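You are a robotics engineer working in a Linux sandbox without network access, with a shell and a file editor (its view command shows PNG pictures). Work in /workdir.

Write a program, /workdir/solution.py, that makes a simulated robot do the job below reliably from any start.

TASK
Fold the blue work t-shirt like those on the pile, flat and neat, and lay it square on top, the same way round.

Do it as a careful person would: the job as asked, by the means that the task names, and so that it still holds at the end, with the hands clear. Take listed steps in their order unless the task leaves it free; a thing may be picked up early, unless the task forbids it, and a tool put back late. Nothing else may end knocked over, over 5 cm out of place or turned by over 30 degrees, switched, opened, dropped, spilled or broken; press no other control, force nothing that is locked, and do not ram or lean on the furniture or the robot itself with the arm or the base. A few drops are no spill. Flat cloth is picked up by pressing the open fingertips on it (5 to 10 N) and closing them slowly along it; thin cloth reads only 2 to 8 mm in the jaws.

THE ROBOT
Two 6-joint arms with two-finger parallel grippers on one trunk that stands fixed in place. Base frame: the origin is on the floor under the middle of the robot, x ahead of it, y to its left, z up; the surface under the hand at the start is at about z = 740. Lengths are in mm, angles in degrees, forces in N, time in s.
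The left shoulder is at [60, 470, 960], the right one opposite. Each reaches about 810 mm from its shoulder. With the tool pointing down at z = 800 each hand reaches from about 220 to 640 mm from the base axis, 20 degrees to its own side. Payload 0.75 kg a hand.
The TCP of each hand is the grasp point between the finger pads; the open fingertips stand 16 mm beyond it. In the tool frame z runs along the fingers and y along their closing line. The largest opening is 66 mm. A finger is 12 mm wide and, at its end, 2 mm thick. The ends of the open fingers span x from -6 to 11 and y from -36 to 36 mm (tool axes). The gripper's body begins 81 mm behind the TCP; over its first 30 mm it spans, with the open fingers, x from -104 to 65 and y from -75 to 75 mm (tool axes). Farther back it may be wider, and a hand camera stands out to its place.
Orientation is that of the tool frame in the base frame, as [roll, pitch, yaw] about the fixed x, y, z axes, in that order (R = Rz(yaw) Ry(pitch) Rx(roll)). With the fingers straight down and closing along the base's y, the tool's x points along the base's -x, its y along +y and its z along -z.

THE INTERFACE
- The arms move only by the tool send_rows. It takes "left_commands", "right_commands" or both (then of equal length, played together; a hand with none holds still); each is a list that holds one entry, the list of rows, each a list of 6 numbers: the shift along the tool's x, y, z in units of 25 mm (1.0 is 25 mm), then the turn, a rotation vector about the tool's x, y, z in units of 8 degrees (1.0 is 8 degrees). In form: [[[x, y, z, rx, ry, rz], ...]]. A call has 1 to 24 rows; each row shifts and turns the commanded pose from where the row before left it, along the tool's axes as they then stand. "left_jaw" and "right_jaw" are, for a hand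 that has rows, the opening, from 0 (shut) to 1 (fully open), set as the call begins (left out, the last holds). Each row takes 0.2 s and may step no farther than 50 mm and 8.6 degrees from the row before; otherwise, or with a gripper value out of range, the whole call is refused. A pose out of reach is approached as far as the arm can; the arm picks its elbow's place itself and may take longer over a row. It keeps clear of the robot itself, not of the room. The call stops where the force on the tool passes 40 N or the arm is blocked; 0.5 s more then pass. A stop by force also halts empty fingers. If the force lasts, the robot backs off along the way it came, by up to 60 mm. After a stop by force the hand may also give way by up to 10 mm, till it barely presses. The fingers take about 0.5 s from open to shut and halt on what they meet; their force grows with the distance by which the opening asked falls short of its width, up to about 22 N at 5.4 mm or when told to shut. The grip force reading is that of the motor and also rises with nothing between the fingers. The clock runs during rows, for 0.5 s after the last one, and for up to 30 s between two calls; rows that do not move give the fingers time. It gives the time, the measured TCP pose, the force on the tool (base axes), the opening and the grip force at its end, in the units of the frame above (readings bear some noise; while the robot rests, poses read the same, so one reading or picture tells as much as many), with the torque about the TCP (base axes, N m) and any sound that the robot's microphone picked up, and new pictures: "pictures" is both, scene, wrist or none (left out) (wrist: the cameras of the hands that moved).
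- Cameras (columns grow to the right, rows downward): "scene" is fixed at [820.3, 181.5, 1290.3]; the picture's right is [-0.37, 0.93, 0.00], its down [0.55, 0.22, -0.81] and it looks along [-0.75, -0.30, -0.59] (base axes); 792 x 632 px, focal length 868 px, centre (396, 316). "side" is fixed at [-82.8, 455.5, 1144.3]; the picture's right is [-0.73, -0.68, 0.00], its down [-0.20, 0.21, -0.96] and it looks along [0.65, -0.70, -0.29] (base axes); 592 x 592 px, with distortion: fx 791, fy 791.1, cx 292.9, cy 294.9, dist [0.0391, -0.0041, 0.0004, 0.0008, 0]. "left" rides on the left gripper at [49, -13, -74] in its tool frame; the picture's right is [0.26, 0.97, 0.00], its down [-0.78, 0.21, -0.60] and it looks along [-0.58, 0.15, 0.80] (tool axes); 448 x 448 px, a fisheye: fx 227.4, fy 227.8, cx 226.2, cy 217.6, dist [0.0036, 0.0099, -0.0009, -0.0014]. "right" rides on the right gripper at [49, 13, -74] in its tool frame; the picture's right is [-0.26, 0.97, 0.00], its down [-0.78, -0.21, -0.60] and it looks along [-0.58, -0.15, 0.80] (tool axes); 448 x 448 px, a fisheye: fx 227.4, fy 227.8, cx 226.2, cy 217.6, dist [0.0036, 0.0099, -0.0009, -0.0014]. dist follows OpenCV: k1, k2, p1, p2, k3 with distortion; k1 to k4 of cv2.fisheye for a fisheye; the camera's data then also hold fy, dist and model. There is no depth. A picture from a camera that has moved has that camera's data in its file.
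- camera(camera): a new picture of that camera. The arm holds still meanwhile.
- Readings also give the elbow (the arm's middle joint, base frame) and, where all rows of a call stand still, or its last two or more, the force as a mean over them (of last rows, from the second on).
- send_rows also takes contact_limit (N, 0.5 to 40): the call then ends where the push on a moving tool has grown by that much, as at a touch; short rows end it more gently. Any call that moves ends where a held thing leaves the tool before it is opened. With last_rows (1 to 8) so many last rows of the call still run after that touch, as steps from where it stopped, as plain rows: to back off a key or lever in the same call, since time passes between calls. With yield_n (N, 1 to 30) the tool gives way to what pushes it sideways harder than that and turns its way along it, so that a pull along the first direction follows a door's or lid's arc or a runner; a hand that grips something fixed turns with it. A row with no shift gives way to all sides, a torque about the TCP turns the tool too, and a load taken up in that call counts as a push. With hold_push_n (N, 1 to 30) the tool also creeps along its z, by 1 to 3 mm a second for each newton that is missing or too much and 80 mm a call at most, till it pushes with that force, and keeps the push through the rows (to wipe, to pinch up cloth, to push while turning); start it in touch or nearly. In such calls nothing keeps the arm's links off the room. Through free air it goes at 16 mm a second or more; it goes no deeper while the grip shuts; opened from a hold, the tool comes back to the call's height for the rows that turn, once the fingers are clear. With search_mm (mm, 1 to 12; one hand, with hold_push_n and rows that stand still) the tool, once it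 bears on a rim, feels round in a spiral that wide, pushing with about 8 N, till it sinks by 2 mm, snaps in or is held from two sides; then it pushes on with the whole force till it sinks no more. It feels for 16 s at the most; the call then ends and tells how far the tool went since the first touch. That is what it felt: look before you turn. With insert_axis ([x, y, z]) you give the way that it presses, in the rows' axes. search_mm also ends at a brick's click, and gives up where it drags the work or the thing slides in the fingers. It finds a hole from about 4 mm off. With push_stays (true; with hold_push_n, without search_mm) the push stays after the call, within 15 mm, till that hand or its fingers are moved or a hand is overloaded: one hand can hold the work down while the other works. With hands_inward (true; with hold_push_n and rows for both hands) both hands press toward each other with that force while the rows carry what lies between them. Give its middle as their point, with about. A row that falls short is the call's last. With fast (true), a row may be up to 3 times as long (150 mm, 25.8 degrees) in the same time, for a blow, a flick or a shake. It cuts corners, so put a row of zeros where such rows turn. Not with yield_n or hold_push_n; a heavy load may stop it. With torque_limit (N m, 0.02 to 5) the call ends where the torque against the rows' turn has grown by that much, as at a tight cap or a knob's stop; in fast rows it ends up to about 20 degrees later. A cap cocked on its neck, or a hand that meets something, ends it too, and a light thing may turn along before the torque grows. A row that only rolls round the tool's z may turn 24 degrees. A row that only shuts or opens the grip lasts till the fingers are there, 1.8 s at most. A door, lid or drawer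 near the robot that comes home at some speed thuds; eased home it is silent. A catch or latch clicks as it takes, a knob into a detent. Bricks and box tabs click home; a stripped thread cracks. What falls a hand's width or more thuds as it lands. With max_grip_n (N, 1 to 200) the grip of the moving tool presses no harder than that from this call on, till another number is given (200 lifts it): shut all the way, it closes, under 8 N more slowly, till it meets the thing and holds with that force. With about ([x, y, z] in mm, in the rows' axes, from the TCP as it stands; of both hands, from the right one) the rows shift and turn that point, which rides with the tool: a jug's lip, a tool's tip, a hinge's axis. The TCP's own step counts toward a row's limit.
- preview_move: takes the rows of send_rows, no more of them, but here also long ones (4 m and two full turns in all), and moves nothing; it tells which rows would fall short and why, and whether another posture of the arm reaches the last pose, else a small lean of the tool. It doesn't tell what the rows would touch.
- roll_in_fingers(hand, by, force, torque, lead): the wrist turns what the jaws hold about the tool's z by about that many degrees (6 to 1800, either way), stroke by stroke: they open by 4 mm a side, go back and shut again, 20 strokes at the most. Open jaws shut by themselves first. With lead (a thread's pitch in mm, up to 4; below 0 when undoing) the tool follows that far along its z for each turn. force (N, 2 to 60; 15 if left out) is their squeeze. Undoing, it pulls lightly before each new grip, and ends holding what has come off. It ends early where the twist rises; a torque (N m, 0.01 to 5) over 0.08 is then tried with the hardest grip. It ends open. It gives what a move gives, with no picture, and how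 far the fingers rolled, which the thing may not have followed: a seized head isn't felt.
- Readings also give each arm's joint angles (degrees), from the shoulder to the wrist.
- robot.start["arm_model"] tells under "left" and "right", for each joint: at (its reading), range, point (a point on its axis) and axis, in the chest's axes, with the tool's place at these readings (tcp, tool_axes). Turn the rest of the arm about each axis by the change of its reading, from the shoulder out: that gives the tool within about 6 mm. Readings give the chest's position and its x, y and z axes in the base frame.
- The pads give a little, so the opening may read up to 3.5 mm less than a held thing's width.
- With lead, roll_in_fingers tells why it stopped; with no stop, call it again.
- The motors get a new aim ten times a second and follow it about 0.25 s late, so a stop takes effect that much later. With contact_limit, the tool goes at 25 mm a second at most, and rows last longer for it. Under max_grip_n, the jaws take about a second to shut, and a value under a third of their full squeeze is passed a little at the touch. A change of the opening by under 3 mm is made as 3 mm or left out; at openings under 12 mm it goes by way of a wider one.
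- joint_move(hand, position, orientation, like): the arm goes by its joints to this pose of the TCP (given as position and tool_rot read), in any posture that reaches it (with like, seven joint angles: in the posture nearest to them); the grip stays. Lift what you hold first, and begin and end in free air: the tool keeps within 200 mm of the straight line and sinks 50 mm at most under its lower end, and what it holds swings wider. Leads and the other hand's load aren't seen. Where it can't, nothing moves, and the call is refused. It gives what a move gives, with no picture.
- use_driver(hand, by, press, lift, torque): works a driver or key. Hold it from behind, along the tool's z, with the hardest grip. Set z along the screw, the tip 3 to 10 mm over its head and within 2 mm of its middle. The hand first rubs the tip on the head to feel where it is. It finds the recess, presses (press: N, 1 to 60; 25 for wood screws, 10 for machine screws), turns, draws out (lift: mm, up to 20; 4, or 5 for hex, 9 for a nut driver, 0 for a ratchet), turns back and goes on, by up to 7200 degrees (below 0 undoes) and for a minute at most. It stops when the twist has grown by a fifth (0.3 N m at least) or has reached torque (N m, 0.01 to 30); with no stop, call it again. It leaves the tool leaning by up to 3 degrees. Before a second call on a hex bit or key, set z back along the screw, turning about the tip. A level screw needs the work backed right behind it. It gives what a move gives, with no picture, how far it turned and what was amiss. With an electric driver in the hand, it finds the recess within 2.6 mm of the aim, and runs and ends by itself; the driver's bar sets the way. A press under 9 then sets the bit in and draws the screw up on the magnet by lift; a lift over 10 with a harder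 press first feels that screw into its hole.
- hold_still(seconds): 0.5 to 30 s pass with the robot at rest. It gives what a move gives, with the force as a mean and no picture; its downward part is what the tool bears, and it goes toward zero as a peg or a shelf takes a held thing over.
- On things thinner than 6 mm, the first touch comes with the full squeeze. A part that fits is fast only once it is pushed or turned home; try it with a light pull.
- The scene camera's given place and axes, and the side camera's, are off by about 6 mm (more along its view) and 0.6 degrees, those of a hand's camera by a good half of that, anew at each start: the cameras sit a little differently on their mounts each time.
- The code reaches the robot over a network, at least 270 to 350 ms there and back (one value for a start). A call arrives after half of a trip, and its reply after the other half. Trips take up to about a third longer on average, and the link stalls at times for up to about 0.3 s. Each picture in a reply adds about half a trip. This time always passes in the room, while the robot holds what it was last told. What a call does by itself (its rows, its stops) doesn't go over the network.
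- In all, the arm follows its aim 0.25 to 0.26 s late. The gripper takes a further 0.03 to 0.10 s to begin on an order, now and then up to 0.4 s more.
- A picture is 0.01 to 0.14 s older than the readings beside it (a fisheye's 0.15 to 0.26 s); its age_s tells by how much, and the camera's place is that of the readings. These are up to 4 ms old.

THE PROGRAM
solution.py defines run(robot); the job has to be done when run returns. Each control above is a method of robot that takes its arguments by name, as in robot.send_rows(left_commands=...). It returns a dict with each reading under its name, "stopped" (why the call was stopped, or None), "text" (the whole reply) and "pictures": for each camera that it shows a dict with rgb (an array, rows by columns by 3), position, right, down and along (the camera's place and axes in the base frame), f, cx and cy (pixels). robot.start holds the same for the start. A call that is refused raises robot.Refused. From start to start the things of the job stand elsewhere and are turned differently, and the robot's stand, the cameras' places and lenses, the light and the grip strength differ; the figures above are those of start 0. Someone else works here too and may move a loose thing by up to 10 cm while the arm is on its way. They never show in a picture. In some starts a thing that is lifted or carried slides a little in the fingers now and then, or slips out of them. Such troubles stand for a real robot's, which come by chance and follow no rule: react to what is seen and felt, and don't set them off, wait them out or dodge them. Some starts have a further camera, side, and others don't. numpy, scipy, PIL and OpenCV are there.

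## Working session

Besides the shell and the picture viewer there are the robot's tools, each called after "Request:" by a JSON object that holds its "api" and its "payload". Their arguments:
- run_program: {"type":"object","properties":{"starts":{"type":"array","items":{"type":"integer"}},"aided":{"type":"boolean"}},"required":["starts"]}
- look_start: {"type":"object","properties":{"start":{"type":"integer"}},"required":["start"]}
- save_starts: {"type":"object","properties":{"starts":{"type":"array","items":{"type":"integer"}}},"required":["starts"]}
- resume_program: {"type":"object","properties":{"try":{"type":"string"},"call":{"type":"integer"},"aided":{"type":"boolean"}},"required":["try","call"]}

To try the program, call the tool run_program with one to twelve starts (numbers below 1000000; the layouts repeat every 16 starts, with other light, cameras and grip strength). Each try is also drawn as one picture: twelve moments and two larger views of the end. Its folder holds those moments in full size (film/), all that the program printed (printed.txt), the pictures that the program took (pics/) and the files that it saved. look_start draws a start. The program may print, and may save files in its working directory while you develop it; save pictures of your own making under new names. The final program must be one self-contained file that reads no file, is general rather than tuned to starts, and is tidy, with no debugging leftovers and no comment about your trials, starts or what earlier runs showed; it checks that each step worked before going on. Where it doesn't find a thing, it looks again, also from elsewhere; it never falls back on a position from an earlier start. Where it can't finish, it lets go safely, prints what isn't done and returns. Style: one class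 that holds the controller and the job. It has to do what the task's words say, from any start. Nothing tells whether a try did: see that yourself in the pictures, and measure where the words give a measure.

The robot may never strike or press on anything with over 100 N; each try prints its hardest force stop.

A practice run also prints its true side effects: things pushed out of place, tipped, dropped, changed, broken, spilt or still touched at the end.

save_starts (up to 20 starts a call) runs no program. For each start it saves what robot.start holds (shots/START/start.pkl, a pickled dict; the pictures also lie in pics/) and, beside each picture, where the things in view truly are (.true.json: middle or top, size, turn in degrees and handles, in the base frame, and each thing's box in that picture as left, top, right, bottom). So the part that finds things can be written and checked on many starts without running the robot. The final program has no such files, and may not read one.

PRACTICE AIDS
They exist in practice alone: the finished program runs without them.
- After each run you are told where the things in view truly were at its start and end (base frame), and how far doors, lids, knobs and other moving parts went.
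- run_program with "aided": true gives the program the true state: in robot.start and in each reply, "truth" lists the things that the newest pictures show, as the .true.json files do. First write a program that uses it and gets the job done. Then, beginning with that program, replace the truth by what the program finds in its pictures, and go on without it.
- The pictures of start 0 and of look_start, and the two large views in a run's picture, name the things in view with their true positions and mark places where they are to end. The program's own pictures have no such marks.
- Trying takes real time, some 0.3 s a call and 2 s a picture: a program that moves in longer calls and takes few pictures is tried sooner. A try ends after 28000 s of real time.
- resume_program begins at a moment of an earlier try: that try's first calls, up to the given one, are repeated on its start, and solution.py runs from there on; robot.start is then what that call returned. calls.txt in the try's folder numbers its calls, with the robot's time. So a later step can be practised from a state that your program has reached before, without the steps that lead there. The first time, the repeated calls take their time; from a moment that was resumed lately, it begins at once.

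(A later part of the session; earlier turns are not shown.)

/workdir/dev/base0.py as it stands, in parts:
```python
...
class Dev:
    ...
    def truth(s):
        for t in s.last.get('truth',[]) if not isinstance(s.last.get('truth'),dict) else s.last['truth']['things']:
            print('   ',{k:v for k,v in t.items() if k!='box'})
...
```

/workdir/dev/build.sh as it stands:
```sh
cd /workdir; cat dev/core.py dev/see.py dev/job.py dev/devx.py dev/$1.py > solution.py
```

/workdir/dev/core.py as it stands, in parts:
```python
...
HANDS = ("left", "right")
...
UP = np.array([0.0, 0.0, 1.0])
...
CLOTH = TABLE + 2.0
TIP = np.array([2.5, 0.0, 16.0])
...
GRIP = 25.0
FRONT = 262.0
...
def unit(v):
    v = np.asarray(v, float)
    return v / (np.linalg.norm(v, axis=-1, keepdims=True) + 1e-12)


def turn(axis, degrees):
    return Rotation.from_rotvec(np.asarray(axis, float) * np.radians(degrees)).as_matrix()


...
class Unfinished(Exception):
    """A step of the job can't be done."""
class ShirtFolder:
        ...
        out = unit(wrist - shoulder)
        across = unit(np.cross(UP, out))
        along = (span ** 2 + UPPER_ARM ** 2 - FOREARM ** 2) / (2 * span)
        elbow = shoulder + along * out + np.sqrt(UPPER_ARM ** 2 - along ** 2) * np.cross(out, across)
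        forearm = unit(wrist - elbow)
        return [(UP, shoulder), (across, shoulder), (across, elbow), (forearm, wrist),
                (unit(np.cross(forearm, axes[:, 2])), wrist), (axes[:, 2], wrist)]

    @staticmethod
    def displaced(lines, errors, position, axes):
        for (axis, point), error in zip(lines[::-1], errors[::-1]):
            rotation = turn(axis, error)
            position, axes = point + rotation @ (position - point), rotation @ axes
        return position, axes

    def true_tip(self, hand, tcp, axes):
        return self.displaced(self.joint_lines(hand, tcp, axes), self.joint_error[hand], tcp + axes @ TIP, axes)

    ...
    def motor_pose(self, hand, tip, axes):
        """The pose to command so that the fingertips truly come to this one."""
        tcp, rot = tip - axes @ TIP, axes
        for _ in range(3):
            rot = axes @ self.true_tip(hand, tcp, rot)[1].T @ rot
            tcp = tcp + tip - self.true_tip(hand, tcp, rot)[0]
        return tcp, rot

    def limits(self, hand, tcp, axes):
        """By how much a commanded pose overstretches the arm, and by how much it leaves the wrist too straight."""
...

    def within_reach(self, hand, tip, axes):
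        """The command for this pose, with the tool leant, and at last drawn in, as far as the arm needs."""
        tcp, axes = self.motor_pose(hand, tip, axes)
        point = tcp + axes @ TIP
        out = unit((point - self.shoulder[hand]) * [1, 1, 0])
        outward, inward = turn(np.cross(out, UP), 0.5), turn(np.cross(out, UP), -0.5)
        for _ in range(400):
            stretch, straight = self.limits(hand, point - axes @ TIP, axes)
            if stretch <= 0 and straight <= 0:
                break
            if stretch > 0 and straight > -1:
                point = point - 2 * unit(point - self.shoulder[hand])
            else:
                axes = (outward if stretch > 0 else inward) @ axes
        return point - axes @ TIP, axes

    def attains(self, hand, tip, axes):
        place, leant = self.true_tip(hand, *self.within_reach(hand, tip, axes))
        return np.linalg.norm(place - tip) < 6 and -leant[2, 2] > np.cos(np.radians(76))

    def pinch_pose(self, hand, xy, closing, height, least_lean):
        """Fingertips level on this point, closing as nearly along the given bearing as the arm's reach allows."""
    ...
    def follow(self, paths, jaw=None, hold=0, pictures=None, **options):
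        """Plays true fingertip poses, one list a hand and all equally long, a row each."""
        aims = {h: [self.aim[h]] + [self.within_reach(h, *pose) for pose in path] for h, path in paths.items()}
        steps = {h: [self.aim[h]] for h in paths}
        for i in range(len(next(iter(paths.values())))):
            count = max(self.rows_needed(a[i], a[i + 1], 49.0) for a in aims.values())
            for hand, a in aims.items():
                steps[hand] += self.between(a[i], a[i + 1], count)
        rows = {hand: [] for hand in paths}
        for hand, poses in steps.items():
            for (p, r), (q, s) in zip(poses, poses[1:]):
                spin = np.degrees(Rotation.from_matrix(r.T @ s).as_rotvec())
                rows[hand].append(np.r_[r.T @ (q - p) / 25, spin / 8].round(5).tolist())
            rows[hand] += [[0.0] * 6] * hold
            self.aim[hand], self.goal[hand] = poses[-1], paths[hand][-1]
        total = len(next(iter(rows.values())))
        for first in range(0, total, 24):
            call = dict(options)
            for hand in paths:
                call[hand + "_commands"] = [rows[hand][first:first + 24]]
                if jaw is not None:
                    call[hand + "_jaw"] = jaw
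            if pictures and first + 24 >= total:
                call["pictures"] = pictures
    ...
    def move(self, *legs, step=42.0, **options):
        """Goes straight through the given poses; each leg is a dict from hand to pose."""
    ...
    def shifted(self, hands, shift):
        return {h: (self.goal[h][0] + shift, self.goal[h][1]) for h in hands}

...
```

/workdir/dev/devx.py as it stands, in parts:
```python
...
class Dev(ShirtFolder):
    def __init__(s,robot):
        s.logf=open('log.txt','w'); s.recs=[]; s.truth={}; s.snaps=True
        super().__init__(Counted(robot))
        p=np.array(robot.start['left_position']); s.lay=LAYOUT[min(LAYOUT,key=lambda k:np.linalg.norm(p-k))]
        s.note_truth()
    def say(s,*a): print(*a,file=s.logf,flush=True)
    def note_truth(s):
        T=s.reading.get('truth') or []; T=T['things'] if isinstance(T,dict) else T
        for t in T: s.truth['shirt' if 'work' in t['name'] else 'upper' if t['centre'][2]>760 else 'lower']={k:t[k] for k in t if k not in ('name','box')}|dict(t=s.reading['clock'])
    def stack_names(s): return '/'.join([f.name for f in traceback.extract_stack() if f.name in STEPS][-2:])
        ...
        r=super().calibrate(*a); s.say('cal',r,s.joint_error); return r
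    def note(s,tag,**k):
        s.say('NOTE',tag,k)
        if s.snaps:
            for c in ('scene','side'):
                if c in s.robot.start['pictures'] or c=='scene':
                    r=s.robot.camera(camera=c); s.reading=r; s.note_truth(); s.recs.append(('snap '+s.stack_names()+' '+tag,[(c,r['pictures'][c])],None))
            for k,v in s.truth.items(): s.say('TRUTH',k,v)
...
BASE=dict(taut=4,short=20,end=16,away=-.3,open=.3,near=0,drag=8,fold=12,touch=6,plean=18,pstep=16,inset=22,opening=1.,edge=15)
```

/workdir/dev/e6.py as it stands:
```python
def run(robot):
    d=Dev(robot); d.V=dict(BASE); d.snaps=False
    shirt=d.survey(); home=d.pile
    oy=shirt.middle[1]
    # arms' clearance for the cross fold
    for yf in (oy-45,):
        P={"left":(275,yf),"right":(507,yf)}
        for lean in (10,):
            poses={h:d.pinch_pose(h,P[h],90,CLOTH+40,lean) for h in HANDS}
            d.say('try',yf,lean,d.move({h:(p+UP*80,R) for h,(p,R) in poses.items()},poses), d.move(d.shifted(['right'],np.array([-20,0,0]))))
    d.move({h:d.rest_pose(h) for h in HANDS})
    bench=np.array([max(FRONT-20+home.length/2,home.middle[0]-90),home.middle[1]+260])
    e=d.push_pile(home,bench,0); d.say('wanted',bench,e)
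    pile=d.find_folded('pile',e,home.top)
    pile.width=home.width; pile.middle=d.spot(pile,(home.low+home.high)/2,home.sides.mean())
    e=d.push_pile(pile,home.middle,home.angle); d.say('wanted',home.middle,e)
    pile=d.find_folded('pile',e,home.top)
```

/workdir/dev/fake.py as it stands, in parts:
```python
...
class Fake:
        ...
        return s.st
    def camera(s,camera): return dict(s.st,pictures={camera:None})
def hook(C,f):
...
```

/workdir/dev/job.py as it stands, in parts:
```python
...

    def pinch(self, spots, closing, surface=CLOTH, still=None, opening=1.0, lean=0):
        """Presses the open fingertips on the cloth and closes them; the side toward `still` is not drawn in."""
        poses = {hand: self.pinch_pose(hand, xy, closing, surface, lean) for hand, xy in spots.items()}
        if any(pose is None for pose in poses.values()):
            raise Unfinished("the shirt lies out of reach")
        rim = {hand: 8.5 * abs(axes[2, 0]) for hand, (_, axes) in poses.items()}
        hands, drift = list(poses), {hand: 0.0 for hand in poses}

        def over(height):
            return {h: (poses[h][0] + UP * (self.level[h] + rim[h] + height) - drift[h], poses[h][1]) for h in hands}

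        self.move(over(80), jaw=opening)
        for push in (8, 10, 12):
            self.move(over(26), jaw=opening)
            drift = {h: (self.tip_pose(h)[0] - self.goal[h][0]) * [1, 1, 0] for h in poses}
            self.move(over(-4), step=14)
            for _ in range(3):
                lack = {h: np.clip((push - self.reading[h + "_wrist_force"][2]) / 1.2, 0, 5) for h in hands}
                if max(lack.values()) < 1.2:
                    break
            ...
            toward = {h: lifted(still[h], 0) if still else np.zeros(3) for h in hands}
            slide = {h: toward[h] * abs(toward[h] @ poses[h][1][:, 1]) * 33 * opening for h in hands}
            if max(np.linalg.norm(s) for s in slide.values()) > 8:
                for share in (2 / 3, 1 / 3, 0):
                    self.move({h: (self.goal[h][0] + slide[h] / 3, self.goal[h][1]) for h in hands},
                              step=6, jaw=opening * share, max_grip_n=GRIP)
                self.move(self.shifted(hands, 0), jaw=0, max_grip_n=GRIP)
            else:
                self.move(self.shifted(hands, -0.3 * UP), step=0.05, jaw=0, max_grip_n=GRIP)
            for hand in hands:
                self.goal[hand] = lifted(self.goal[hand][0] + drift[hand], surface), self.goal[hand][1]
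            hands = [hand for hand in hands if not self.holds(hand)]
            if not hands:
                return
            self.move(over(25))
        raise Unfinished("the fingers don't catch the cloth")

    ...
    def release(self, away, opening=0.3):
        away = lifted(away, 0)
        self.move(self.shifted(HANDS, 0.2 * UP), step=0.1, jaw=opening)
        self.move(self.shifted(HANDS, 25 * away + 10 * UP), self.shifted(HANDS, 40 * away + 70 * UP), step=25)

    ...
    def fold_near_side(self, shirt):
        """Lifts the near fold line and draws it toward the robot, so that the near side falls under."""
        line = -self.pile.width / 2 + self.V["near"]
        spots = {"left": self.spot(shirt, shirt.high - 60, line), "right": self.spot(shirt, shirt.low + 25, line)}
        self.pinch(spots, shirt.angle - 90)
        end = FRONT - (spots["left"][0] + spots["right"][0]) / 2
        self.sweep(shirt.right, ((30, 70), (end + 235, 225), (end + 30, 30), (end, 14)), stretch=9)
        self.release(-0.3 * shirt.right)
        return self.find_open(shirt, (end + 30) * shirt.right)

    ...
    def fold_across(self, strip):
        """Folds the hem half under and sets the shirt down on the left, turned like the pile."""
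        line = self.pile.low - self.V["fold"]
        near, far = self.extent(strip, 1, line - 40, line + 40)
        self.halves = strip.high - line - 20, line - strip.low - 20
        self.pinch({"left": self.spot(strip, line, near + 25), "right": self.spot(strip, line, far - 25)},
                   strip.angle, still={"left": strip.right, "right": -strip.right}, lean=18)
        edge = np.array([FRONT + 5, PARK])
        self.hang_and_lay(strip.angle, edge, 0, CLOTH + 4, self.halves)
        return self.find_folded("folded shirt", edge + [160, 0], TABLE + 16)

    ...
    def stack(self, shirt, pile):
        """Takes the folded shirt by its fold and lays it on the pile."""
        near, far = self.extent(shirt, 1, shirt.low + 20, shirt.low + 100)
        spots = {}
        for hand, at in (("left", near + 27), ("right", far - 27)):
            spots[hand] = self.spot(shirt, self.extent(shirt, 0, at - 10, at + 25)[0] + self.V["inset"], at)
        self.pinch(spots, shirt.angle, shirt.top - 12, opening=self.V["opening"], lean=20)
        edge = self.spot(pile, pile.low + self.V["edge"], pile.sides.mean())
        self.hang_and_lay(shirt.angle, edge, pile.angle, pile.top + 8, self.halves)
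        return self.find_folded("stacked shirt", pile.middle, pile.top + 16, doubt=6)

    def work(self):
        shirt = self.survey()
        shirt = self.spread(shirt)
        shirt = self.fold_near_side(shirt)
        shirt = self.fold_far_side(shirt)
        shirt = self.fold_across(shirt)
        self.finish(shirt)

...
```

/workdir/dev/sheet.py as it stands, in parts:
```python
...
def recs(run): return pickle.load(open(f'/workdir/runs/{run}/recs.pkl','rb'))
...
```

```bash
cd /workdir; cut -c1-200 runs/011_start8/log.txt | grep -v '^STATE\|^TRUTH' | sed -n 12,62p; grep -n "jaw=0\|jaw=0.0" dev/e6.py dev/e5.py | head; cat dev/e8.py | head -50
```

```text
cal (11203, np.float64(0.4663067193476448)) {'left': array([ 0. ,  0.1,  0.3, -0.5, -1.3, -2.8]), 'right': array([-0.6, -0.5,  0.3,  1.6,  0.6,  1.8])}
survey/look              #6 t=17.8 r tip=[ 444.6 -504.6 1131.4] err=[-2.4  0.  -0.6] lean=1 F=[-7.   0.4 -5.2] w=66.0 g=0.1 q=[  9.  61.  -0. 109.  -7.] 
survey/look              #7 t=21.0 r tip=[ 447.5 -507.4 1129.9] err=[ 0.5 -2.8 -2.1] lean=1 F=[-0.9  0.1 -1.3] w=66.0 g=0.0 q=[ 10.  61.  -1. 109. -72.] 
FOUND survey:pile mark=[ 430.8 -491.1] top=769.7 ang=-1.2 low=-154 high=203 sides=[-142.7  138.2] L=356 W=281 mid=[ 455.4 -489.4] cpu=0.8
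FOUND survey:shirt mark=[445.6 170.9] top=742.1 ang=89.4 low=-480 high=209 sides=[-203.7  185.7] L=689 W=389 mid=[435.2  35.8] cpu=0.7
spread/pinch             #8 t=25.8 l tip=[589.6 273.6 825.6] err=[-0.8 -0.1  3.6] lean=1 F=[-10.4   4.1   1.4] w=66.0 g=0.0 q=[ 51.  50.   0.  80. -73.] 
spread/pinch             #8 t=25.8 r tip=[ 578.  -279.3  823.7] err=[-3.3  0.9  1.7] lean=0 F=[-7.1 -2.6  0.6] w=66.0 g=0.1 q=[ 48.  56.  -1.  75. -71.] 
spread/pinch             #9 t=27.1 l tip=[593.6 271.9 772.9] err=[ 3.2 -1.8  4.9] lean=1 F=[-1.6  0.4  2. ] w=66.0 g=0.0 q=[ 56.  52.   0.  73. -73.] 
spread/pinch             #9 t=27.1 r tip=[ 583.  -277.7  773.8] err=[1.7 2.5 5.8] lean=1 F=[ 0.9 -0.5  3. ] w=66.0 g=0.1 q=[ 53.  57.  -1.  68. -71.] 
spread/pinch             #10 t=28.6 l tip=[589.3 273.5 743.4] err=[ 2.1 -2.   5.4] lean=1 F=[1.2 0.6 2.7] w=66.0 g=0.2 q=[ 57.  54.   0.  69. -73.] 
spread/pinch             #10 t=28.6 r tip=[ 580.8 -278.5  744.9] err=[1.2 4.3 6.9] lean=1 F=[-1.7 -1.   5.5] w=66.0 g=0.0 q=[ 56.  59.  -1.  65. -71.] 
spread/pinch             #11 t=29.6 l tip=[589.4 273.4 740. ] err=[ 2.2 -2.1  6.4] lean=1 F=[-5.  2.  5.] w=66.0 g=0.1 q=[ 58.  54.   0.  68. -73.] 
spread/pinch             #11 t=29.6 r tip=[ 581.1 -278.4  744.7] err=[1.5 4.4 8.8] lean=1 F=[-4.5 -2.   6.8] w=66.0 g=0.1 q=[ 56.  59.  -1.  65. -71.] 
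spread/pinch             #12 t=30.6 l tip=[589.9 273.  739.9] err=[ 2.7 -2.5  8.8] lean=1 F=[-9.1  3.2  9.1] w=66.0 g=0.1 q=[ 58.  54.   0.  68. -73.] 
spread/pinch             #12 t=30.6 r tip=[ 581.1 -278.4  744.6] err=[1.5 4.4 9.7] lean=1 F=[-7.5 -3.1  9.1] w=66.0 g=0.0 q=[ 56.  59.  -1.  65. -71.] 
spread/pinch             #13 t=37.4 l tip=[591.7 271.4 739.1] err=[ 4.5 -4.1  8.3] lean=1 F=[ 1.3 -1.5  8.9] w=4.4 g=19.5 q=[ 58.  53.   0.  68. -73.] 
spread/pinch             #13 t=37.4 r tip=[ 583.8 -278.   744.3] err=[4.2 4.8 9.7] lean=1 F=[-5.6 -1.8  7.5] w=4.4 g=7.5 q=[ 56.  58.  -1.  65. -71.] 
spread/sweep             #14 t=39.5 l tip=[695.2 268.8 774.7] err=[-0.2 -3.8  4.8] lean=22 F=[-1.3  0.2  1.5] w=4.0 g=19.1 q=[ 63.  40.  -0.  56. -76.] 
spread/sweep             #14 t=39.5 r tip=[ 683.8 -277.1  774.3] err=[-2.4  4.2 -0.3] lean=18 F=[-10.1  -3.7   2.3] w=4.4 g=7.1 q=[ 63.  40.  -2.  58. -72.] 
spread/release           #15 t=41.2 l tip=[695.6 269.9 773.5] err=[ 0.2 -2.7  3.4] lean=22 F=[-5.1  2.2  2.1] w=39.2 g=0.0 q=[ 63.  40.  -0.  56. -76.] 
spread/release           #15 t=41.2 r tip=[ 685.7 -277.6  774. ] err=[-0.5  3.7 -0.8] lean=19 F=[1.5 0.9 1.6] w=39.6 g=0.0 q=[ 63.  40.  -2.  58. -72.] 
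spread/release           #16 t=42.9 l tip=[692.5 271.2 823.2] err=[ -2.9  -1.4 -16.9] lean=22 F=[10.3 -3.7 -2.9] w=39.2 g=0.1 q=[ 58.  40.  -0.  61. -76.] 
spread/release           #16 t=42.9 r tip=[ 680.7 -282.   824.1] err=[ -5.5  -0.7 -20.8] lean=19 F=[ 6.1  1.4 -3.9] w=39.6 g=0.1 q=[ 58.  41.  -2.  62. -73.] 
spread/look              #17 t=46.2 l tip=[ 454.9  267.4 1120.4] err=[ 3.8 -1.5 -9.4] lean=5 F=[ 8.5 -4.7  4.5] w=66.0 g=0.1 q=[ 17.  51.  -0. 107. -40.] 
spread/look              #17 t=46.2 r tip=[ 439.  -209.9 1117.8] err=[  0.9   0.5 -10.4] lean=7 F=[ 3.1  2.7 -0.7] w=66.0 g=0.0 q=[ 20.  49.  -2. 104. -32.] 
spread/look              #18 t=49.6 l tip=[ 452.8  267.  1122.1] err=[ 1.6 -1.9 -7.7] lean=5 F=[ 1.8 -0.2 -2.8] w=66.0 g=0.1 q=[ 17.  51.  -0. 107.  24.] 
spread/look              #18 t=49.6 r tip=[ 438.5 -209.3 1126.2] err=[ 0.4  1.1 -2.1] lean=8 F=[1.7 1.6 1.3] w=66.0 g=0.1 q=[ 20.  47.  -1. 105.  32.] 
FOUND spread:shirt mark=[521.8 172.7] top=744.9 ang=91.0 low=-477 high=205 sides=[-252.   206.7] L=682 W=459 mid=[501.5  36.6] cpu=0.6
fold_near_side/pinch     #19 t=53.6 l tip=[383.  312.9 824.2] err=[ 4.2 -2.8  4.3] lean=1 F=[-0.5 -0.6  2.1] w=66.0 g=0.1 q=[ 14. 116.  -0.  50. -66.] 
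fold_near_side/pinch     #19 t=53.6 r tip=[ 392.7 -278.1  831. ] err=[3.4 3.4 6.4] lean=1 F=[1.2 0.7 2.7] w=66.0 g=0.1 q=[ 18. 110.  -1.  51. -62.] 
fold_near_side/pinch     #20 t=54.9 l tip=[383.7 312.4 770.7] err=[ 4.9 -3.3  4.8] lean=1 F=[ 0.7 -0.3  2.6] w=66.0 g=0.0 q=[ 22. 118.  -0.  41. -66.] 
fold_near_side/pinch     #20 t=54.9 r tip=[ 394.6 -278.2  776.3] err=[5.3 3.4 5.7] lean=1 F=[0.5 0.4 3. ] w=66.0 g=0.0 q=[ 25. 112.  -2.  42. -62.] 
fold_near_side/pinch     #21 t=56.3 l tip=[379.2 314.6 741. ] err=[ 5.2 -4.3  5.1] lean=1 F=[ 0.2 -0.8  7.3] w=66.0 g=0.0 q=[ 26. 120.  -0.  35. -66.] 
fold_near_side/pinch     #21 t=56.3 r tip=[ 388.6 -281.   746. ] err=[4.7 3.9 5.3] lean=1 F=[0.5 1.4 1.8] w=66.0 g=0.1 q=[ 28. 114.  -1.  37. -63.] 
fold_near_side/pinch     #22 t=57.3 l tip=[379.2 314.6 740.8] err=[ 5.2 -4.3  5.5] lean=1 F=[-0.5  0.4 10.1] w=66.0 g=0.0 q=[ 26. 120.  -0.  35. -66.] 
fold_near_side/pinch     #22 t=57.3 r tip=[ 389.  -280.7  743.7] err=[5.  4.1 8. ] lean=1 F=[-1.1 -1.7 11.8] w=66.0 g=0.0 q=[ 29. 114.  -1.  36. -63.] 
fold_near_side/pinch     #23 t=61.2 l tip=[380.1 314.  740.6] err=[ 6.1 -5.   5.6] lean=1 F=[-1.3  0.7 11. ] w=3.6 g=22.5 q=[ 26. 120.  -0.  34. -66.] 
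fold_near_side/pinch     #23 t=61.2 r tip=[ 389.9 -279.9  743.6] err=[6.  4.9 8.2] lean=1 F=[-1.7 -2.4 13.2] w=4.0 g=22.8 q=[ 29. 114.  -1.  36. -63.] 
fold_near_side/sweep     #24 t=66.7 l tip=[262.2 317.1 757.2] err=[ 5.6 -5.5  2.4] lean=1 F=[ 2.  -1.3  3.7] w=3.6 g=22.9 q=[ 12. 142.  -0.  27. -54.] 
fold_near_side/sweep     #24 t=66.7 r tip=[ 272.8 -288.5  762. ] err=[5.4 4.1 4.3] lean=1 F=[1.2 0.5 3.2] w=4.0 g=22.8 q=[ 14. 136.  -2.  28. -52.] 
fold_near_side/release   #25 t=68.3 l tip=[260.9 317.8 756.5] err=[ 4.2 -4.7  1.5] lean=1 F=[-0.4 -0.1  1.7] w=19.6 g=0.1 q=[ 12. 142.  -0.  26. -54.] 
fold_near_side/release   #25 t=68.3 r tip=[ 272.2 -288.7  760.8] err=[4.8 3.9 3. ] lean=1 F=[ 0.2 -1.2  1.3] w=20.0 g=0.1 q=[ 14. 136.  -2.  28. -52.] 
fold_near_side/release   #26 t=69.9 l tip=[243.5 322.5 821.4] err=[-1.2  0.2 -3.6] lean=0 F=[ 1.3  0.6 -4.7] w=19.6 g=0.0 q=[ -4. 142.  -0.  43. -52.] 
fold_near_side/release   #26 t=69.9 r tip=[ 254.4 -294.7  823.9] err=[-1.  -1.8 -3.9] lean=0 F=[ 0.6 -0.7 -4.1] w=20.0 g=0.1 q=[  1. 137.  -2.  42. -50.] 
fold_near_side/look      #27 t=72.9 l tip=[ 404.9  247.5 1133.4] err=[-0.8 -2.5  1.4] lean=1 F=[-7.   4.1 -6.8] w=66.0 g=0.0 q=[ 14.  53.  -1. 113. -35.] 
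fold_near_side/look      #27 t=72.9 r tip=[ 401.1 -187.6 1133.7] err=[-1.7  1.   2. ] lean=2 F=[-6.9 -5.5 -7.2] w=65.6 g=0.0 q=[ 23.  41.  -2. 114. -27.] 
fold_near_side/look      #28 t=76.3 l tip=[ 405.3  249.  1130.8] err=[-0.4 -1.  -1.2] lean=0 F=[-5.4  2.8 -5.1] w=66.0 g=0.0 q=[ 15.  53.  -0. 113.  29.] 
fold_near_side/look      #28 t=76.3 r tip=[ 402.8 -188.1 1132.3] err=[0.  0.4 0.5] lean=2 F=[-0.9  1.1  0.2] w=65.6 g=0.0 q=[ 23.  41.  -2. 114.  37.] 
FOUND fold_near_side:shirt mark=[388.  167.3] top=747.1 ang=92.0 low=-474 high=207 sides=[-149.6  232.9] L=681 W=382 mid=[434.3  35.5] cpu=0.4
fold_far_side/pinch      #29 t=80.2 l tip=[509.6 314.3 822.6] err=[-0.1 -4.6  1.8] lean=0 F=[-3.3  0.2  1.7] w=66.0 g=0.1 q=[ 32.  85.  -0.  63. -72.] 
fold_far_side/pinch      #29 t=80.2 r tip=[ 533.1 -275.2  825. ] err=[-1.1  1.5  1.3] lean=0 F=[-6.9 -3.2  0.8] w=65.6 g=0.0 q=[ 40.  73.  -1.  67. -71.] 
def run(robot):
    d=Dev(robot); d.V=dict(BASE); d.snaps=False
    d.move({h:d.rest_pose(h) for h in HANDS})
    def prev(*legs):
        call={}
        for h in legs[0]:
            P=[d.aim[h]]+[d.within_reach(h,*l[h]) for l in legs]
            call[h+'_commands']=[[np.r_[r.T@(q-p)/25,np.degrees(Rotation.from_matrix(r.T@s).as_rotvec())/8].round(4).tolist() for (p,r),(q,s) in zip(P,P[1:])]]
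        try: r=robot.preview_move(**call)
        except robot.Refused as e: return 'REFUSED '+str(e)
        return r['text'] if isinstance(r,dict) else r
    first=True
    for yf,xr in ((65,507),(65,487),(15,487),(-35,487)):
        for ry,rl in ((38,32),(25,38),(50,32)) if yf>40 else ((10,28),(25,24)) if yf>0 else ((0,16),):
            for ly,ll in ((0,0),(0,12),(0,22),(20,0),(40,0),(-20,0),(-40,0),(-40,20),(20,15)):
                P=dict(left=(np.array([275.,yf,742]),tool_axes(ly,ll,ly)),right=(np.array([float(xr),yf,742]),tool_axes(ry,rl,ry)))
                t=prev({h:(p+[0,SIDE[h]*100,120],R) for h,(p,R) in P.items()},P)
                if first: d.say(t); first=False
                d.say(yf,xr,'R',ry,rl,'L',ly,ll,t.replace('\n',' | ')[:330])
```

```bash
cd /workdir; python3 - <<'E'
import re
p='dev/core.py'; s=open(p).read()
old=s[s.index('    def within_reach'):s.index('    def attains')]
new='''    def within_reach(self, hand, tip, axes):
        """The command for this pose, with the tool leant, and at last drawn in, as far as the arm needs."""
        out = unit((tip - self.shoulder[hand]) * [1, 1, 0])
        outward, inward = turn(np.cross(out, UP), 0.5), turn(np.cross(out, UP), -0.5)
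        for _ in range(3):
            tcp, rot = self.motor_pose(hand, tip, axes)
            point = tcp + rot @ TIP
            for tries in range(400):
                stretch, straight = self.limits(hand, point - rot @ TIP, rot)
                if stretch <= 0 and straight <= 0:
                    break
                if stretch > 0 and straight > -1:
                    point = point - 2 * unit(point - self.shoulder[hand])
                else:
                    rot = (outward if stretch > 0 else inward) @ rot
            if tries < 3:
                break
            axes = self.true_tip(hand, point - rot @ TIP, rot)[1]
        return point - rot @ TIP, rot

'''
s=s.replace(old,new)
old=s[s.index('        rows = {hand: [] for hand in paths}'):s.index('        total = len(next(iter(rows.values())))')]
new='''        rows = {hand: self.rows(poses) + [[0.0] * 6] * hold for hand, poses in steps.items()}
        for hand, poses in steps.items():
            self.aim[hand], self.goal[hand] = poses[-1], paths[hand][-1]
'''
s=s.replace(old,new)
s=s.replace('''    @staticmethod
    def rows_needed''','''    def is_clear(self, *legs):
        """Whether the arms can go through these poses without meeting each other or the trunk."""
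        call = {hand + "_commands": [self.rows([self.aim[hand]] + [self.within_reach(hand, *leg[hand]) for leg in legs])]
                for hand in legs[0]}
        return "fall short" not in self.robot.preview_move(**call)["text"]

    @staticmethod
    def rows(poses):
        return [np.r_[r.T @ (q - p) / 25, Rotation.from_matrix(r.T @ s).as_rotvec(degrees=True) / 8].round(5).tolist()
                for (p, r), (q, s) in zip(poses, poses[1:])]

    @staticmethod
    def rows_needed''')
open(p,'w').write(s)

p='dev/job.py'; s=open(p).read()
old=s[s.index('    def pinch(self'):s.index('        self.move(over(80), jaw=opening)')]
new='''    def pinch(self, spots, closing, surface=CLOTH, still=None, opening=1.0, leans=((0, 0),)):
        """Presses the open fingertips on the cloth and closes them; the side toward `still` is not drawn in."""
        hands, drift = list(spots), {hand: 0.0 for hand in spots}

        def over(height):
            return {h: (poses[h][0] + UP * (self.level[h] + rim[h] + height) - drift[h], poses[h][1]) for h in hands}

        for lean in leans:
            poses = {hand: self.pinch_pose(hand, spots[hand], closing, surface, x) for hand, x in zip(HANDS, lean)}
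            if all(poses.values()):
                rim = {hand: 8.5 * abs(axes[2, 0]) for hand, (_, axes) in poses.items()}
                if self.is_clear(over(80), over(-14)):
                    break
        else:
            raise Unfinished("the shirt lies out of reach")
        self.note("lean", lean=lean, snap=False)
'''
s=s.replace(old,new)
s=s.replace("self.move(self.shifted(hands, -0.3 * UP), step=0.05, jaw=0, max_grip_n=GRIP)","self.move(self.shifted(hands, 0), hold=1, jaw=0, max_grip_n=GRIP)")
s=s.replace("self.move(self.shifted(HANDS, 0.2 * UP), step=0.1, jaw=opening)","self.move(self.shifted(HANDS, 0), jaw=opening)")
s=s.replace('''still={"left": strip.right, "right": -strip.right}, lean=18)''','''still={"left": strip.right, "right": -strip.right},
                   leans=((14, 18), (10, 20), (6, 24), (2, 28), (18, 24)))''')
s=s.replace('''opening=self.V["opening"], lean=20)''','''opening=self.V["opening"], leans=((20, 20), (26, 26)))''')
s=s.replace('end = FRONT - (spots["left"][0] + spots["right"][0]) / 2','end = FRONT + 8 - (spots["left"][0] + spots["right"][0]) / 2')
open(p,'w').write(s)

p='dev/devx.py'; s=open(p).read()
old=s[s.index('    def note(s,tag,**k):'):s.index('STEPS=')]
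new='''    def note(s,tag,snap=True,**k):
        s.say('NOTE',tag,k)
        if s.snaps and snap:
            for c in ('scene','side'):
                if c in s.cams:
                    r=s.robot.camera(camera=c); s.note_truth(r); s.recs.append(('snap '+s.stack_names()+' '+tag,[(c,r['pictures'][c])],dict(s.truth)))
            pickle.dump(s.recs,open('recs.pkl','wb'))
            for k,v in s.truth.items(): s.say('TRUTH',k,v)
'''
s=s.replace(old,new)
s=s.replace("""    def note_truth(s):
        T=s.reading.get('truth') or []""","""    def note_truth(s,r=None):
        T=(r or s.reading).get('truth') or []""")
s=s.replace("s.snaps=True\n","s.snaps=True; s.cams=set(robot.start['pictures'])|{'scene'}\n")
s=s.replace("near=0","near=9").replace("taut=4","taut=12")
open(p,'w').write(s)
p='dev/fake.py'; s=open(p).read()
s=s.replace("    def camera(s,camera): return dict(s.st,pictures={camera:None})","    def camera(s,camera): return dict(pictures={camera:None})\n    def preview_move(s,**k): return dict(text='every row is in reach')")
open(p,'w').write(s)
E
cat > dev/e7.py <<'E'
def run(robot):
    d=Dev(robot); d.V=dict(BASE)
    d.V.update({4:dict(opening=1.,inset=22),8:dict(opening=.65,inset=12),13:dict(opening=1.,inset=36,taut=18),12:dict(opening=.8,inset=17),
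                5:dict(opening=.8,inset=25,taut=18),7:dict(opening=.5,inset=14)}.get(d.lay,{})); d.say('V',d.V)
    try: d.work()
    except Unfinished as e: print('NOT DONE',e)
E
sh dev/build.sh e7; time python3 dev/fake.py 13 12; grep -a "NOTE\|FOUND" tmp/f/log.txt | cut -c1-220; grep -n "def pinch_pose" -A14 dev/core.py | head -5; grep -a -m3 "fall short\|in reach" runs/010_start13/log.txt | cut -c1-400; cat runs/010_start13/calls.txt | head -5
```

```text
calls 85 clock 210
calls 83 clock 210
FOUND survey:pile mark=[ 526.  -493.8] top=773.7 ang=1.6 low=-156 high=212 sides=[-143.9  145.6] L=368 W=289 mid=[ 553.9 -493.9] cpu=0.9
FOUND survey:shirt mark=[446.8 171.1] top=742.1 ang=89.6 low=-480 high=205 sides=[-204.5  185.6] L=685 W=390 mid=[436.4  33.9] cpu=0.6
NOTE lean {'lean': (0, 0)}
FOUND spread:shirt mark=[517.5 171. ] top=743.9 ang=89.6 low=-480 high=205 sides=[-240.2  195.5] L=685 W=436 mid=[494.2  34. ] cpu=0.6
NOTE lean {'lean': (0, 0)}
FOUND fold_near_side:shirt mark=[391.7 170.9] top=743.8 ang=89.6 low=-480 high=206 sides=[-144.3  240.7] L=685 W=385 mid=[438.9  33.5] cpu=0.5
NOTE lean {'lean': (0, 0)}
FOUND fold_far_side:shirt mark=[397.7 170.8] top=744.0 ang=89.8 low=-480 high=206 sides=[-148.4  136.6] L=686 W=285 mid=[391.3  34. ] cpu=0.5
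NOTE lean {'lean': (14, 18)}
NOTE hung {'far': np.float64(314.0274461496793)}
NOTE laid {}
FOUND fold_across:folded shirt mark=[416.9 205. ] top=756.0 ang=0.6 low=-166 high=211 sides=[-151.3  138.8] L=376 W=290 mid=[439.4 211.5] cpu=0.3
FOUND finish:pile mark=[ 526.1 -493.7] top=773.7 ang=1.6 low=-157 high=212 sides=[-145.8  145.7] L=369 W=291 mid=[ 553.2 -492.9] cpu=0.3
NOTE pushed {'hand': 'right', 'last': (24, 25), 'slip': np.float64(9.0), 'bow': np.float64(12.70985551408426), 'expect': array([ 431.3, -114.9]), 'facing': np.float64(90.0)}
FOUND finish/slide_pile:pile mark=[ 403.9 -115.8] top=773.7 ang=1.6 low=-157 high=211 sides=[-146.7  144.7] L=368 W=291 mid=[ 431.  -114.1] cpu=0.3
FOUND finish:folded shirt mark=[416.8 205.2] top=756.0 ang=0.4 low=-166 high=211 sides=[-151.1  138.9] L=376 W=290 mid=[439.3 211.4] cpu=0.3
NOTE lean {'lean': (20, 20)}
NOTE hung {'far': np.float64(334.0274461496793)}
NOTE laid {}
FOUND finish/stack:stacked shirt mark=[ 412.  -114.3] top=789.8 ang=2.4 low=-166 high=213 sides=[-154.5  142.8] L=379 W=297 mid=[ 435.5 -107.4] cpu=0.3
NOTE pushed {'hand': 'left', 'last': (8, 25), 'slip': np.float64(9.0), 'bow': np.float64(10.172491549002524), 'expect': array([ 472.6, -234.9]), 'facing': np.float64(-78.7903638987813)}
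FOUND finish/slide_pile:pile mark=[ 449.2 -241.7] top=789.9 ang=2.4 low=-166 high=213 sides=[-153.6  142. ] L=379 W=296 mid=[ 472.3 -235. ] cpu=0.3
NOTE pushed {'hand': 'right', 'last': (16, 17), 'slip': np.float64(9.0), 'bow': np.float64(8.487424266954754), 'expect': array([ 548.2, -486.7]), 'facing': np.float64(-87.6)}
FOUND finish/slide_pile:pile mark=[ 525.4 -493.5] top=789.9 ang=2.2 low=-166 high=212 sides=[-153.5  141.8] L=378 W=295 mid=[ 548.4 -486.7] cpu=0.3
142:    def pinch_pose(self, hand, xy, closing, height, least_lean):
143-        """Fingertips level on this point, closing as nearly along the given bearing as the arm's reach allows."""
144-        radial = bearing(lifted(xy, 0) - self.shoulder[hand])
145-        yaw = radial + (closing - radial) % 180 - 90
146-        tip = lifted(xy, height - 14)
every row is in reach
65 507 R 38 32 L 0 0 every row is in reach
65 507 R 38 32 L 0 12 every row is in reach
1 2.7 s send_rows
2 3.1 s preview_move
3 3.5 s preview_move
4 3.8 s preview_move
5 4.3 s preview_move
real	0m19.091s
user	0m19.110s
sys	0m1.113s
```

```bash
cd /workdir; grep -a -v "every row is in reach$" runs/010_start13/log.txt | cut -c1-420 | head -8
```

```text
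                         #1 t=2.7 l tip=[ 377.6  379.7 1078. ] err=[-2.4 -0.3 -2. ] lean=0 F=[-3.7  1.3 -3.7] w=66.0 g=0.1 q=[-5. 89.  0. 96. 16.] 
                         #1 t=2.7 r tip=[ 381.5 -380.  1073.6] err=[ 1.5 -0.  -6.4] lean=1 F=[ 2.7  1.6 -1.5] w=66.0 g=0.1 q=[-4. 89.  1. 96. 15.] 
65 507 R 25 38 L 0 0 right hand would fall short: row 2 (row 2: the arm would meet the other arm; short by 12.0 mm and 0.0 degrees; another posture of the arm reaches the last pose)
65 507 R 25 38 L -20 0 right hand would fall short: row 2 (row 2: the arm would meet the other arm; short by 17.0 mm and 0.0 degrees; another posture of the arm reaches the last pose)
65 507 R 25 38 L -40 0 right hand would fall short: row 2 (row 2: the arm would meet the other arm; short by 16.0 mm and 0.0 degrees; another posture of the arm reaches the last pose)
65 487 R 25 38 L 0 0 left hand would fall short: row 2 (row 2: the arm would meet the other arm; short by 24.0 mm and 0.0 degrees; another posture of the arm reaches the last pose) | right hand would fall short: row 2 (row 2: the arm would meet the other arm; short by 19.0 mm and 0.0 degrees; another posture of the arm reaches the last pose)
65 487 R 25 38 L -40 0 right hand would fall short: row 2 (row 2: the arm would meet the other arm; short by 52.0 mm and 0.0 degrees; another posture of the arm reaches the last pose)
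15 487 R 10 28 L 0 0 right hand would fall short: row 2 (row 2: the arm would meet the other arm; short by 23.0 mm and 0.0 degrees; another posture of the arm reaches the last pose)
```

Request:
{"api": "run_program", "payload": {"starts": [4,8,13,12,5,7], "aided": true}}

```text
start 4: the program ran to its end; ended at 283 s after 120 calls; force stops 0; side effects: none; picture: runs/012_start4/film.png
truly, at the start (base frame, mm): blue work t-shirt middle [438.0, 6.0, 744.0], its own corners (two of the hem, then the upper outer ends) [[238.0, -364.0, 742.0], [605.0, -352.0, 742.0], [695.0, 200.0, 742.0], [211.0, 178.0, 658.0]], the middle of its top edge [445.0, 316.0, 742.0], 78% lying open; folded blue t-shirt middle [513.0, -540.0, 769.0], turned -90.0 degrees; folded blue t-shirt middle [507.0, -534.0, 750.0], turned -93.0 degrees
truly, at the end (base frame, mm): blue work t-shirt middle [502.0, -502.0, 785.0], its own corners (two of the hem, then the upper outer ends) [[603.0, -365.0, 774.0], [615.0, -629.0, 785.0], [625.0, -570.0, 780.0], [633.0, -415.0, 783.0]], the middle of its top edge [692.0, -506.0, 781.0], 35% lying open; folded blue t-shirt middle [527.0, -516.0, 769.0], turned -90.0 degrees; folded blue t-shirt middle [522.0, -517.0, 750.0], turned -92.0 degrees

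start 8: the program ran to its end; ended at 302 s after 125 calls; force stops 0; side effects: none; picture: runs/012_start8/film.png
truly, at the start (base frame, mm): blue work t-shirt middle [438.0, 56.0, 744.0], its own corners (two of the hem, then the upper outer ends) [[238.0, -314.0, 742.0], [605.0, -302.0, 742.0], [695.0, 250.0, 742.0], [211.0, 228.0, 658.0]], the middle of its top edge [445.0, 366.0, 742.0], 78% lying open; folded blue t-shirt middle [461.0, -492.0, 769.0], turned -90.0 degrees; folded blue t-shirt middle [455.0, -486.0, 750.0], turned -92.0 degrees
truly, at the end (base frame, mm): blue work t-shirt middle [444.0, -465.0, 787.0], its own corners (two of the hem, then the upper outer ends) [[568.0, -364.0, 790.0], [561.0, -585.0, 789.0], [571.0, -539.0, 782.0], [534.0, -448.0, 795.0]], the middle of its top edge [636.0, -460.0, 781.0], 35% lying open; folded blue t-shirt middle [463.0, -464.0, 769.0], turned -91.0 degrees; folded blue t-shirt middle [458.0, -471.0, 750.0], turned -93.0 degrees

start 13: the program ran to its end; ended at 263 s after 115 calls; force stops 0; side effects: none; picture: runs/012_start13/film.png
truly, at the start (base frame, mm): blue work t-shirt middle [438.0, 106.0, 744.0], its own corners (two of the hem, then the upper outer ends) [[238.0, -264.0, 742.0], [605.0, -251.0, 742.0], [694.0, 300.0, 742.0], [211.0, 278.0, 658.0]], the middle of its top edge [445.0, 416.0, 742.0], 78% lying open
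truly, at the end (base frame, mm): blue work t-shirt middle [381.0, -413.0, 785.0], its own corners (two of the hem, then the upper outer ends) [[508.0, -269.0, 779.0], [471.0, -556.0, 785.0], [491.0, -502.0, 782.0], [518.0, -358.0, 781.0]], the middle of its top edge [574.0, -428.0, 781.0], 36% lying open; folded blue t-shirt middle [427.0, -410.0, 769.0], turned -91.0 degrees; folded blue t-shirt middle [423.0, -410.0, 750.0], turned -94.0 degrees

start 12: the program ran to its end; ended at 177 s after 76 calls; force stops 0; side effects: shirt pile was pushed out of place; picture: runs/012_start12/film.png
truly, at the start (base frame, mm): blue work t-shirt middle [438.0, 56.0, 744.0], its own corners (two of the hem, then the upper outer ends) [[238.0, -314.0, 742.0], [605.0, -302.0, 742.0], [695.0, 250.0, 742.0], [211.0, 228.0, 658.0]], the middle of its top edge [445.0, 366.0, 742.0], 78% lying open; folded blue t-shirt middle [551.0, -494.0, 769.0], turned -88.0 degrees; folded blue t-shirt middle [545.0, -489.0, 750.0], turned -90.0 degrees
truly, at the end (base frame, mm): blue work t-shirt middle [393.0, 212.0, 755.0], its own corners (two of the hem, then the upper outer ends) [[522.0, 333.0, 744.0], [487.0, 92.0, 745.0], [477.0, 134.0, 748.0], [494.0, 247.0, 746.0]], the middle of its top edge [534.0, 202.0, 741.0], 30% lying open; folded blue t-shirt middle [452.0, -100.0, 769.0], turned -89.0 degrees; folded blue t-shirt middle [445.0, -100.0, 750.0], turned -92.0 degrees
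NOT DONE the shirt lies out of reach

start 5: the program ran to its end; ended at 226 s after 102 calls; force stops 3, the hardest at 56 N; side effects: shirt pile was pushed out of place; shirt pile is still touched; picture: runs/012_start5/film.png
truly, at the start (base frame, mm): blue work t-shirt middle [438.0, -94.0, 744.0], its own corners (two of the hem, then the upper outer ends) [[238.0, -464.0, 742.0], [605.0, -452.0, 742.0], [695.0, 100.0, 742.0], [211.0, 78.0, 658.0]], the middle of its top edge [445.0, 216.0, 742.0], 78% lying open; folded blue t-shirt middle [516.0, -625.0, 769.0], turned -90.0 degrees; folded blue t-shirt middle [510.0, -619.0, 750.0], turned -92.0 degrees
truly, at the end (base frame, mm): blue work t-shirt middle [418.0, 228.0, 754.0], its own corners (two of the hem, then the upper outer ends) [[527.0, 316.0, 753.0], [523.0, 147.0, 747.0], [517.0, 161.0, 748.0], [545.0, 341.0, 743.0]], the middle of its top edge [554.0, 223.0, 742.0], 32% lying open; folded blue t-shirt middle [466.0, -60.0, 765.0], turned -93.0 degrees; folded blue t-shirt middle [459.0, -74.0, 748.0], turned -95.0 degrees
NOT DONE the fingers don't catch the cloth

start 7: the program ran to its end; ended at 184 s after 77 calls; force stops 0; side effects: shirt pile was pushed out of place; picture: runs/012_start7/film.png
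truly, at the start (base frame, mm): blue work t-shirt middle [438.0, -44.0, 744.0], its own corners (two of the hem, then the upper outer ends) [[238.0, -414.0, 742.0], [605.0, -402.0, 742.0], [695.0, 150.0, 742.0], [211.0, 128.0, 658.0]], the middle of its top edge [445.0, 266.0, 742.0], 78% lying open
truly, at the end (base frame, mm): blue work t-shirt middle [396.0, 221.0, 758.0], its own corners (two of the hem, then the upper outer ends) [[484.0, 331.0, 743.0], [485.0, 131.0, 743.0], [492.0, 208.0, 755.0], [521.0, 317.0, 741.0]], the middle of its top edge [548.0, 189.0, 742.0], 30% lying open; folded blue t-shirt middle [442.0, -88.0, 769.0], turned -90.0 degrees; folded blue t-shirt middle [435.0, -92.0, 750.0], turned -92.0 degrees
NOT DONE the shirt lies out of reach
```

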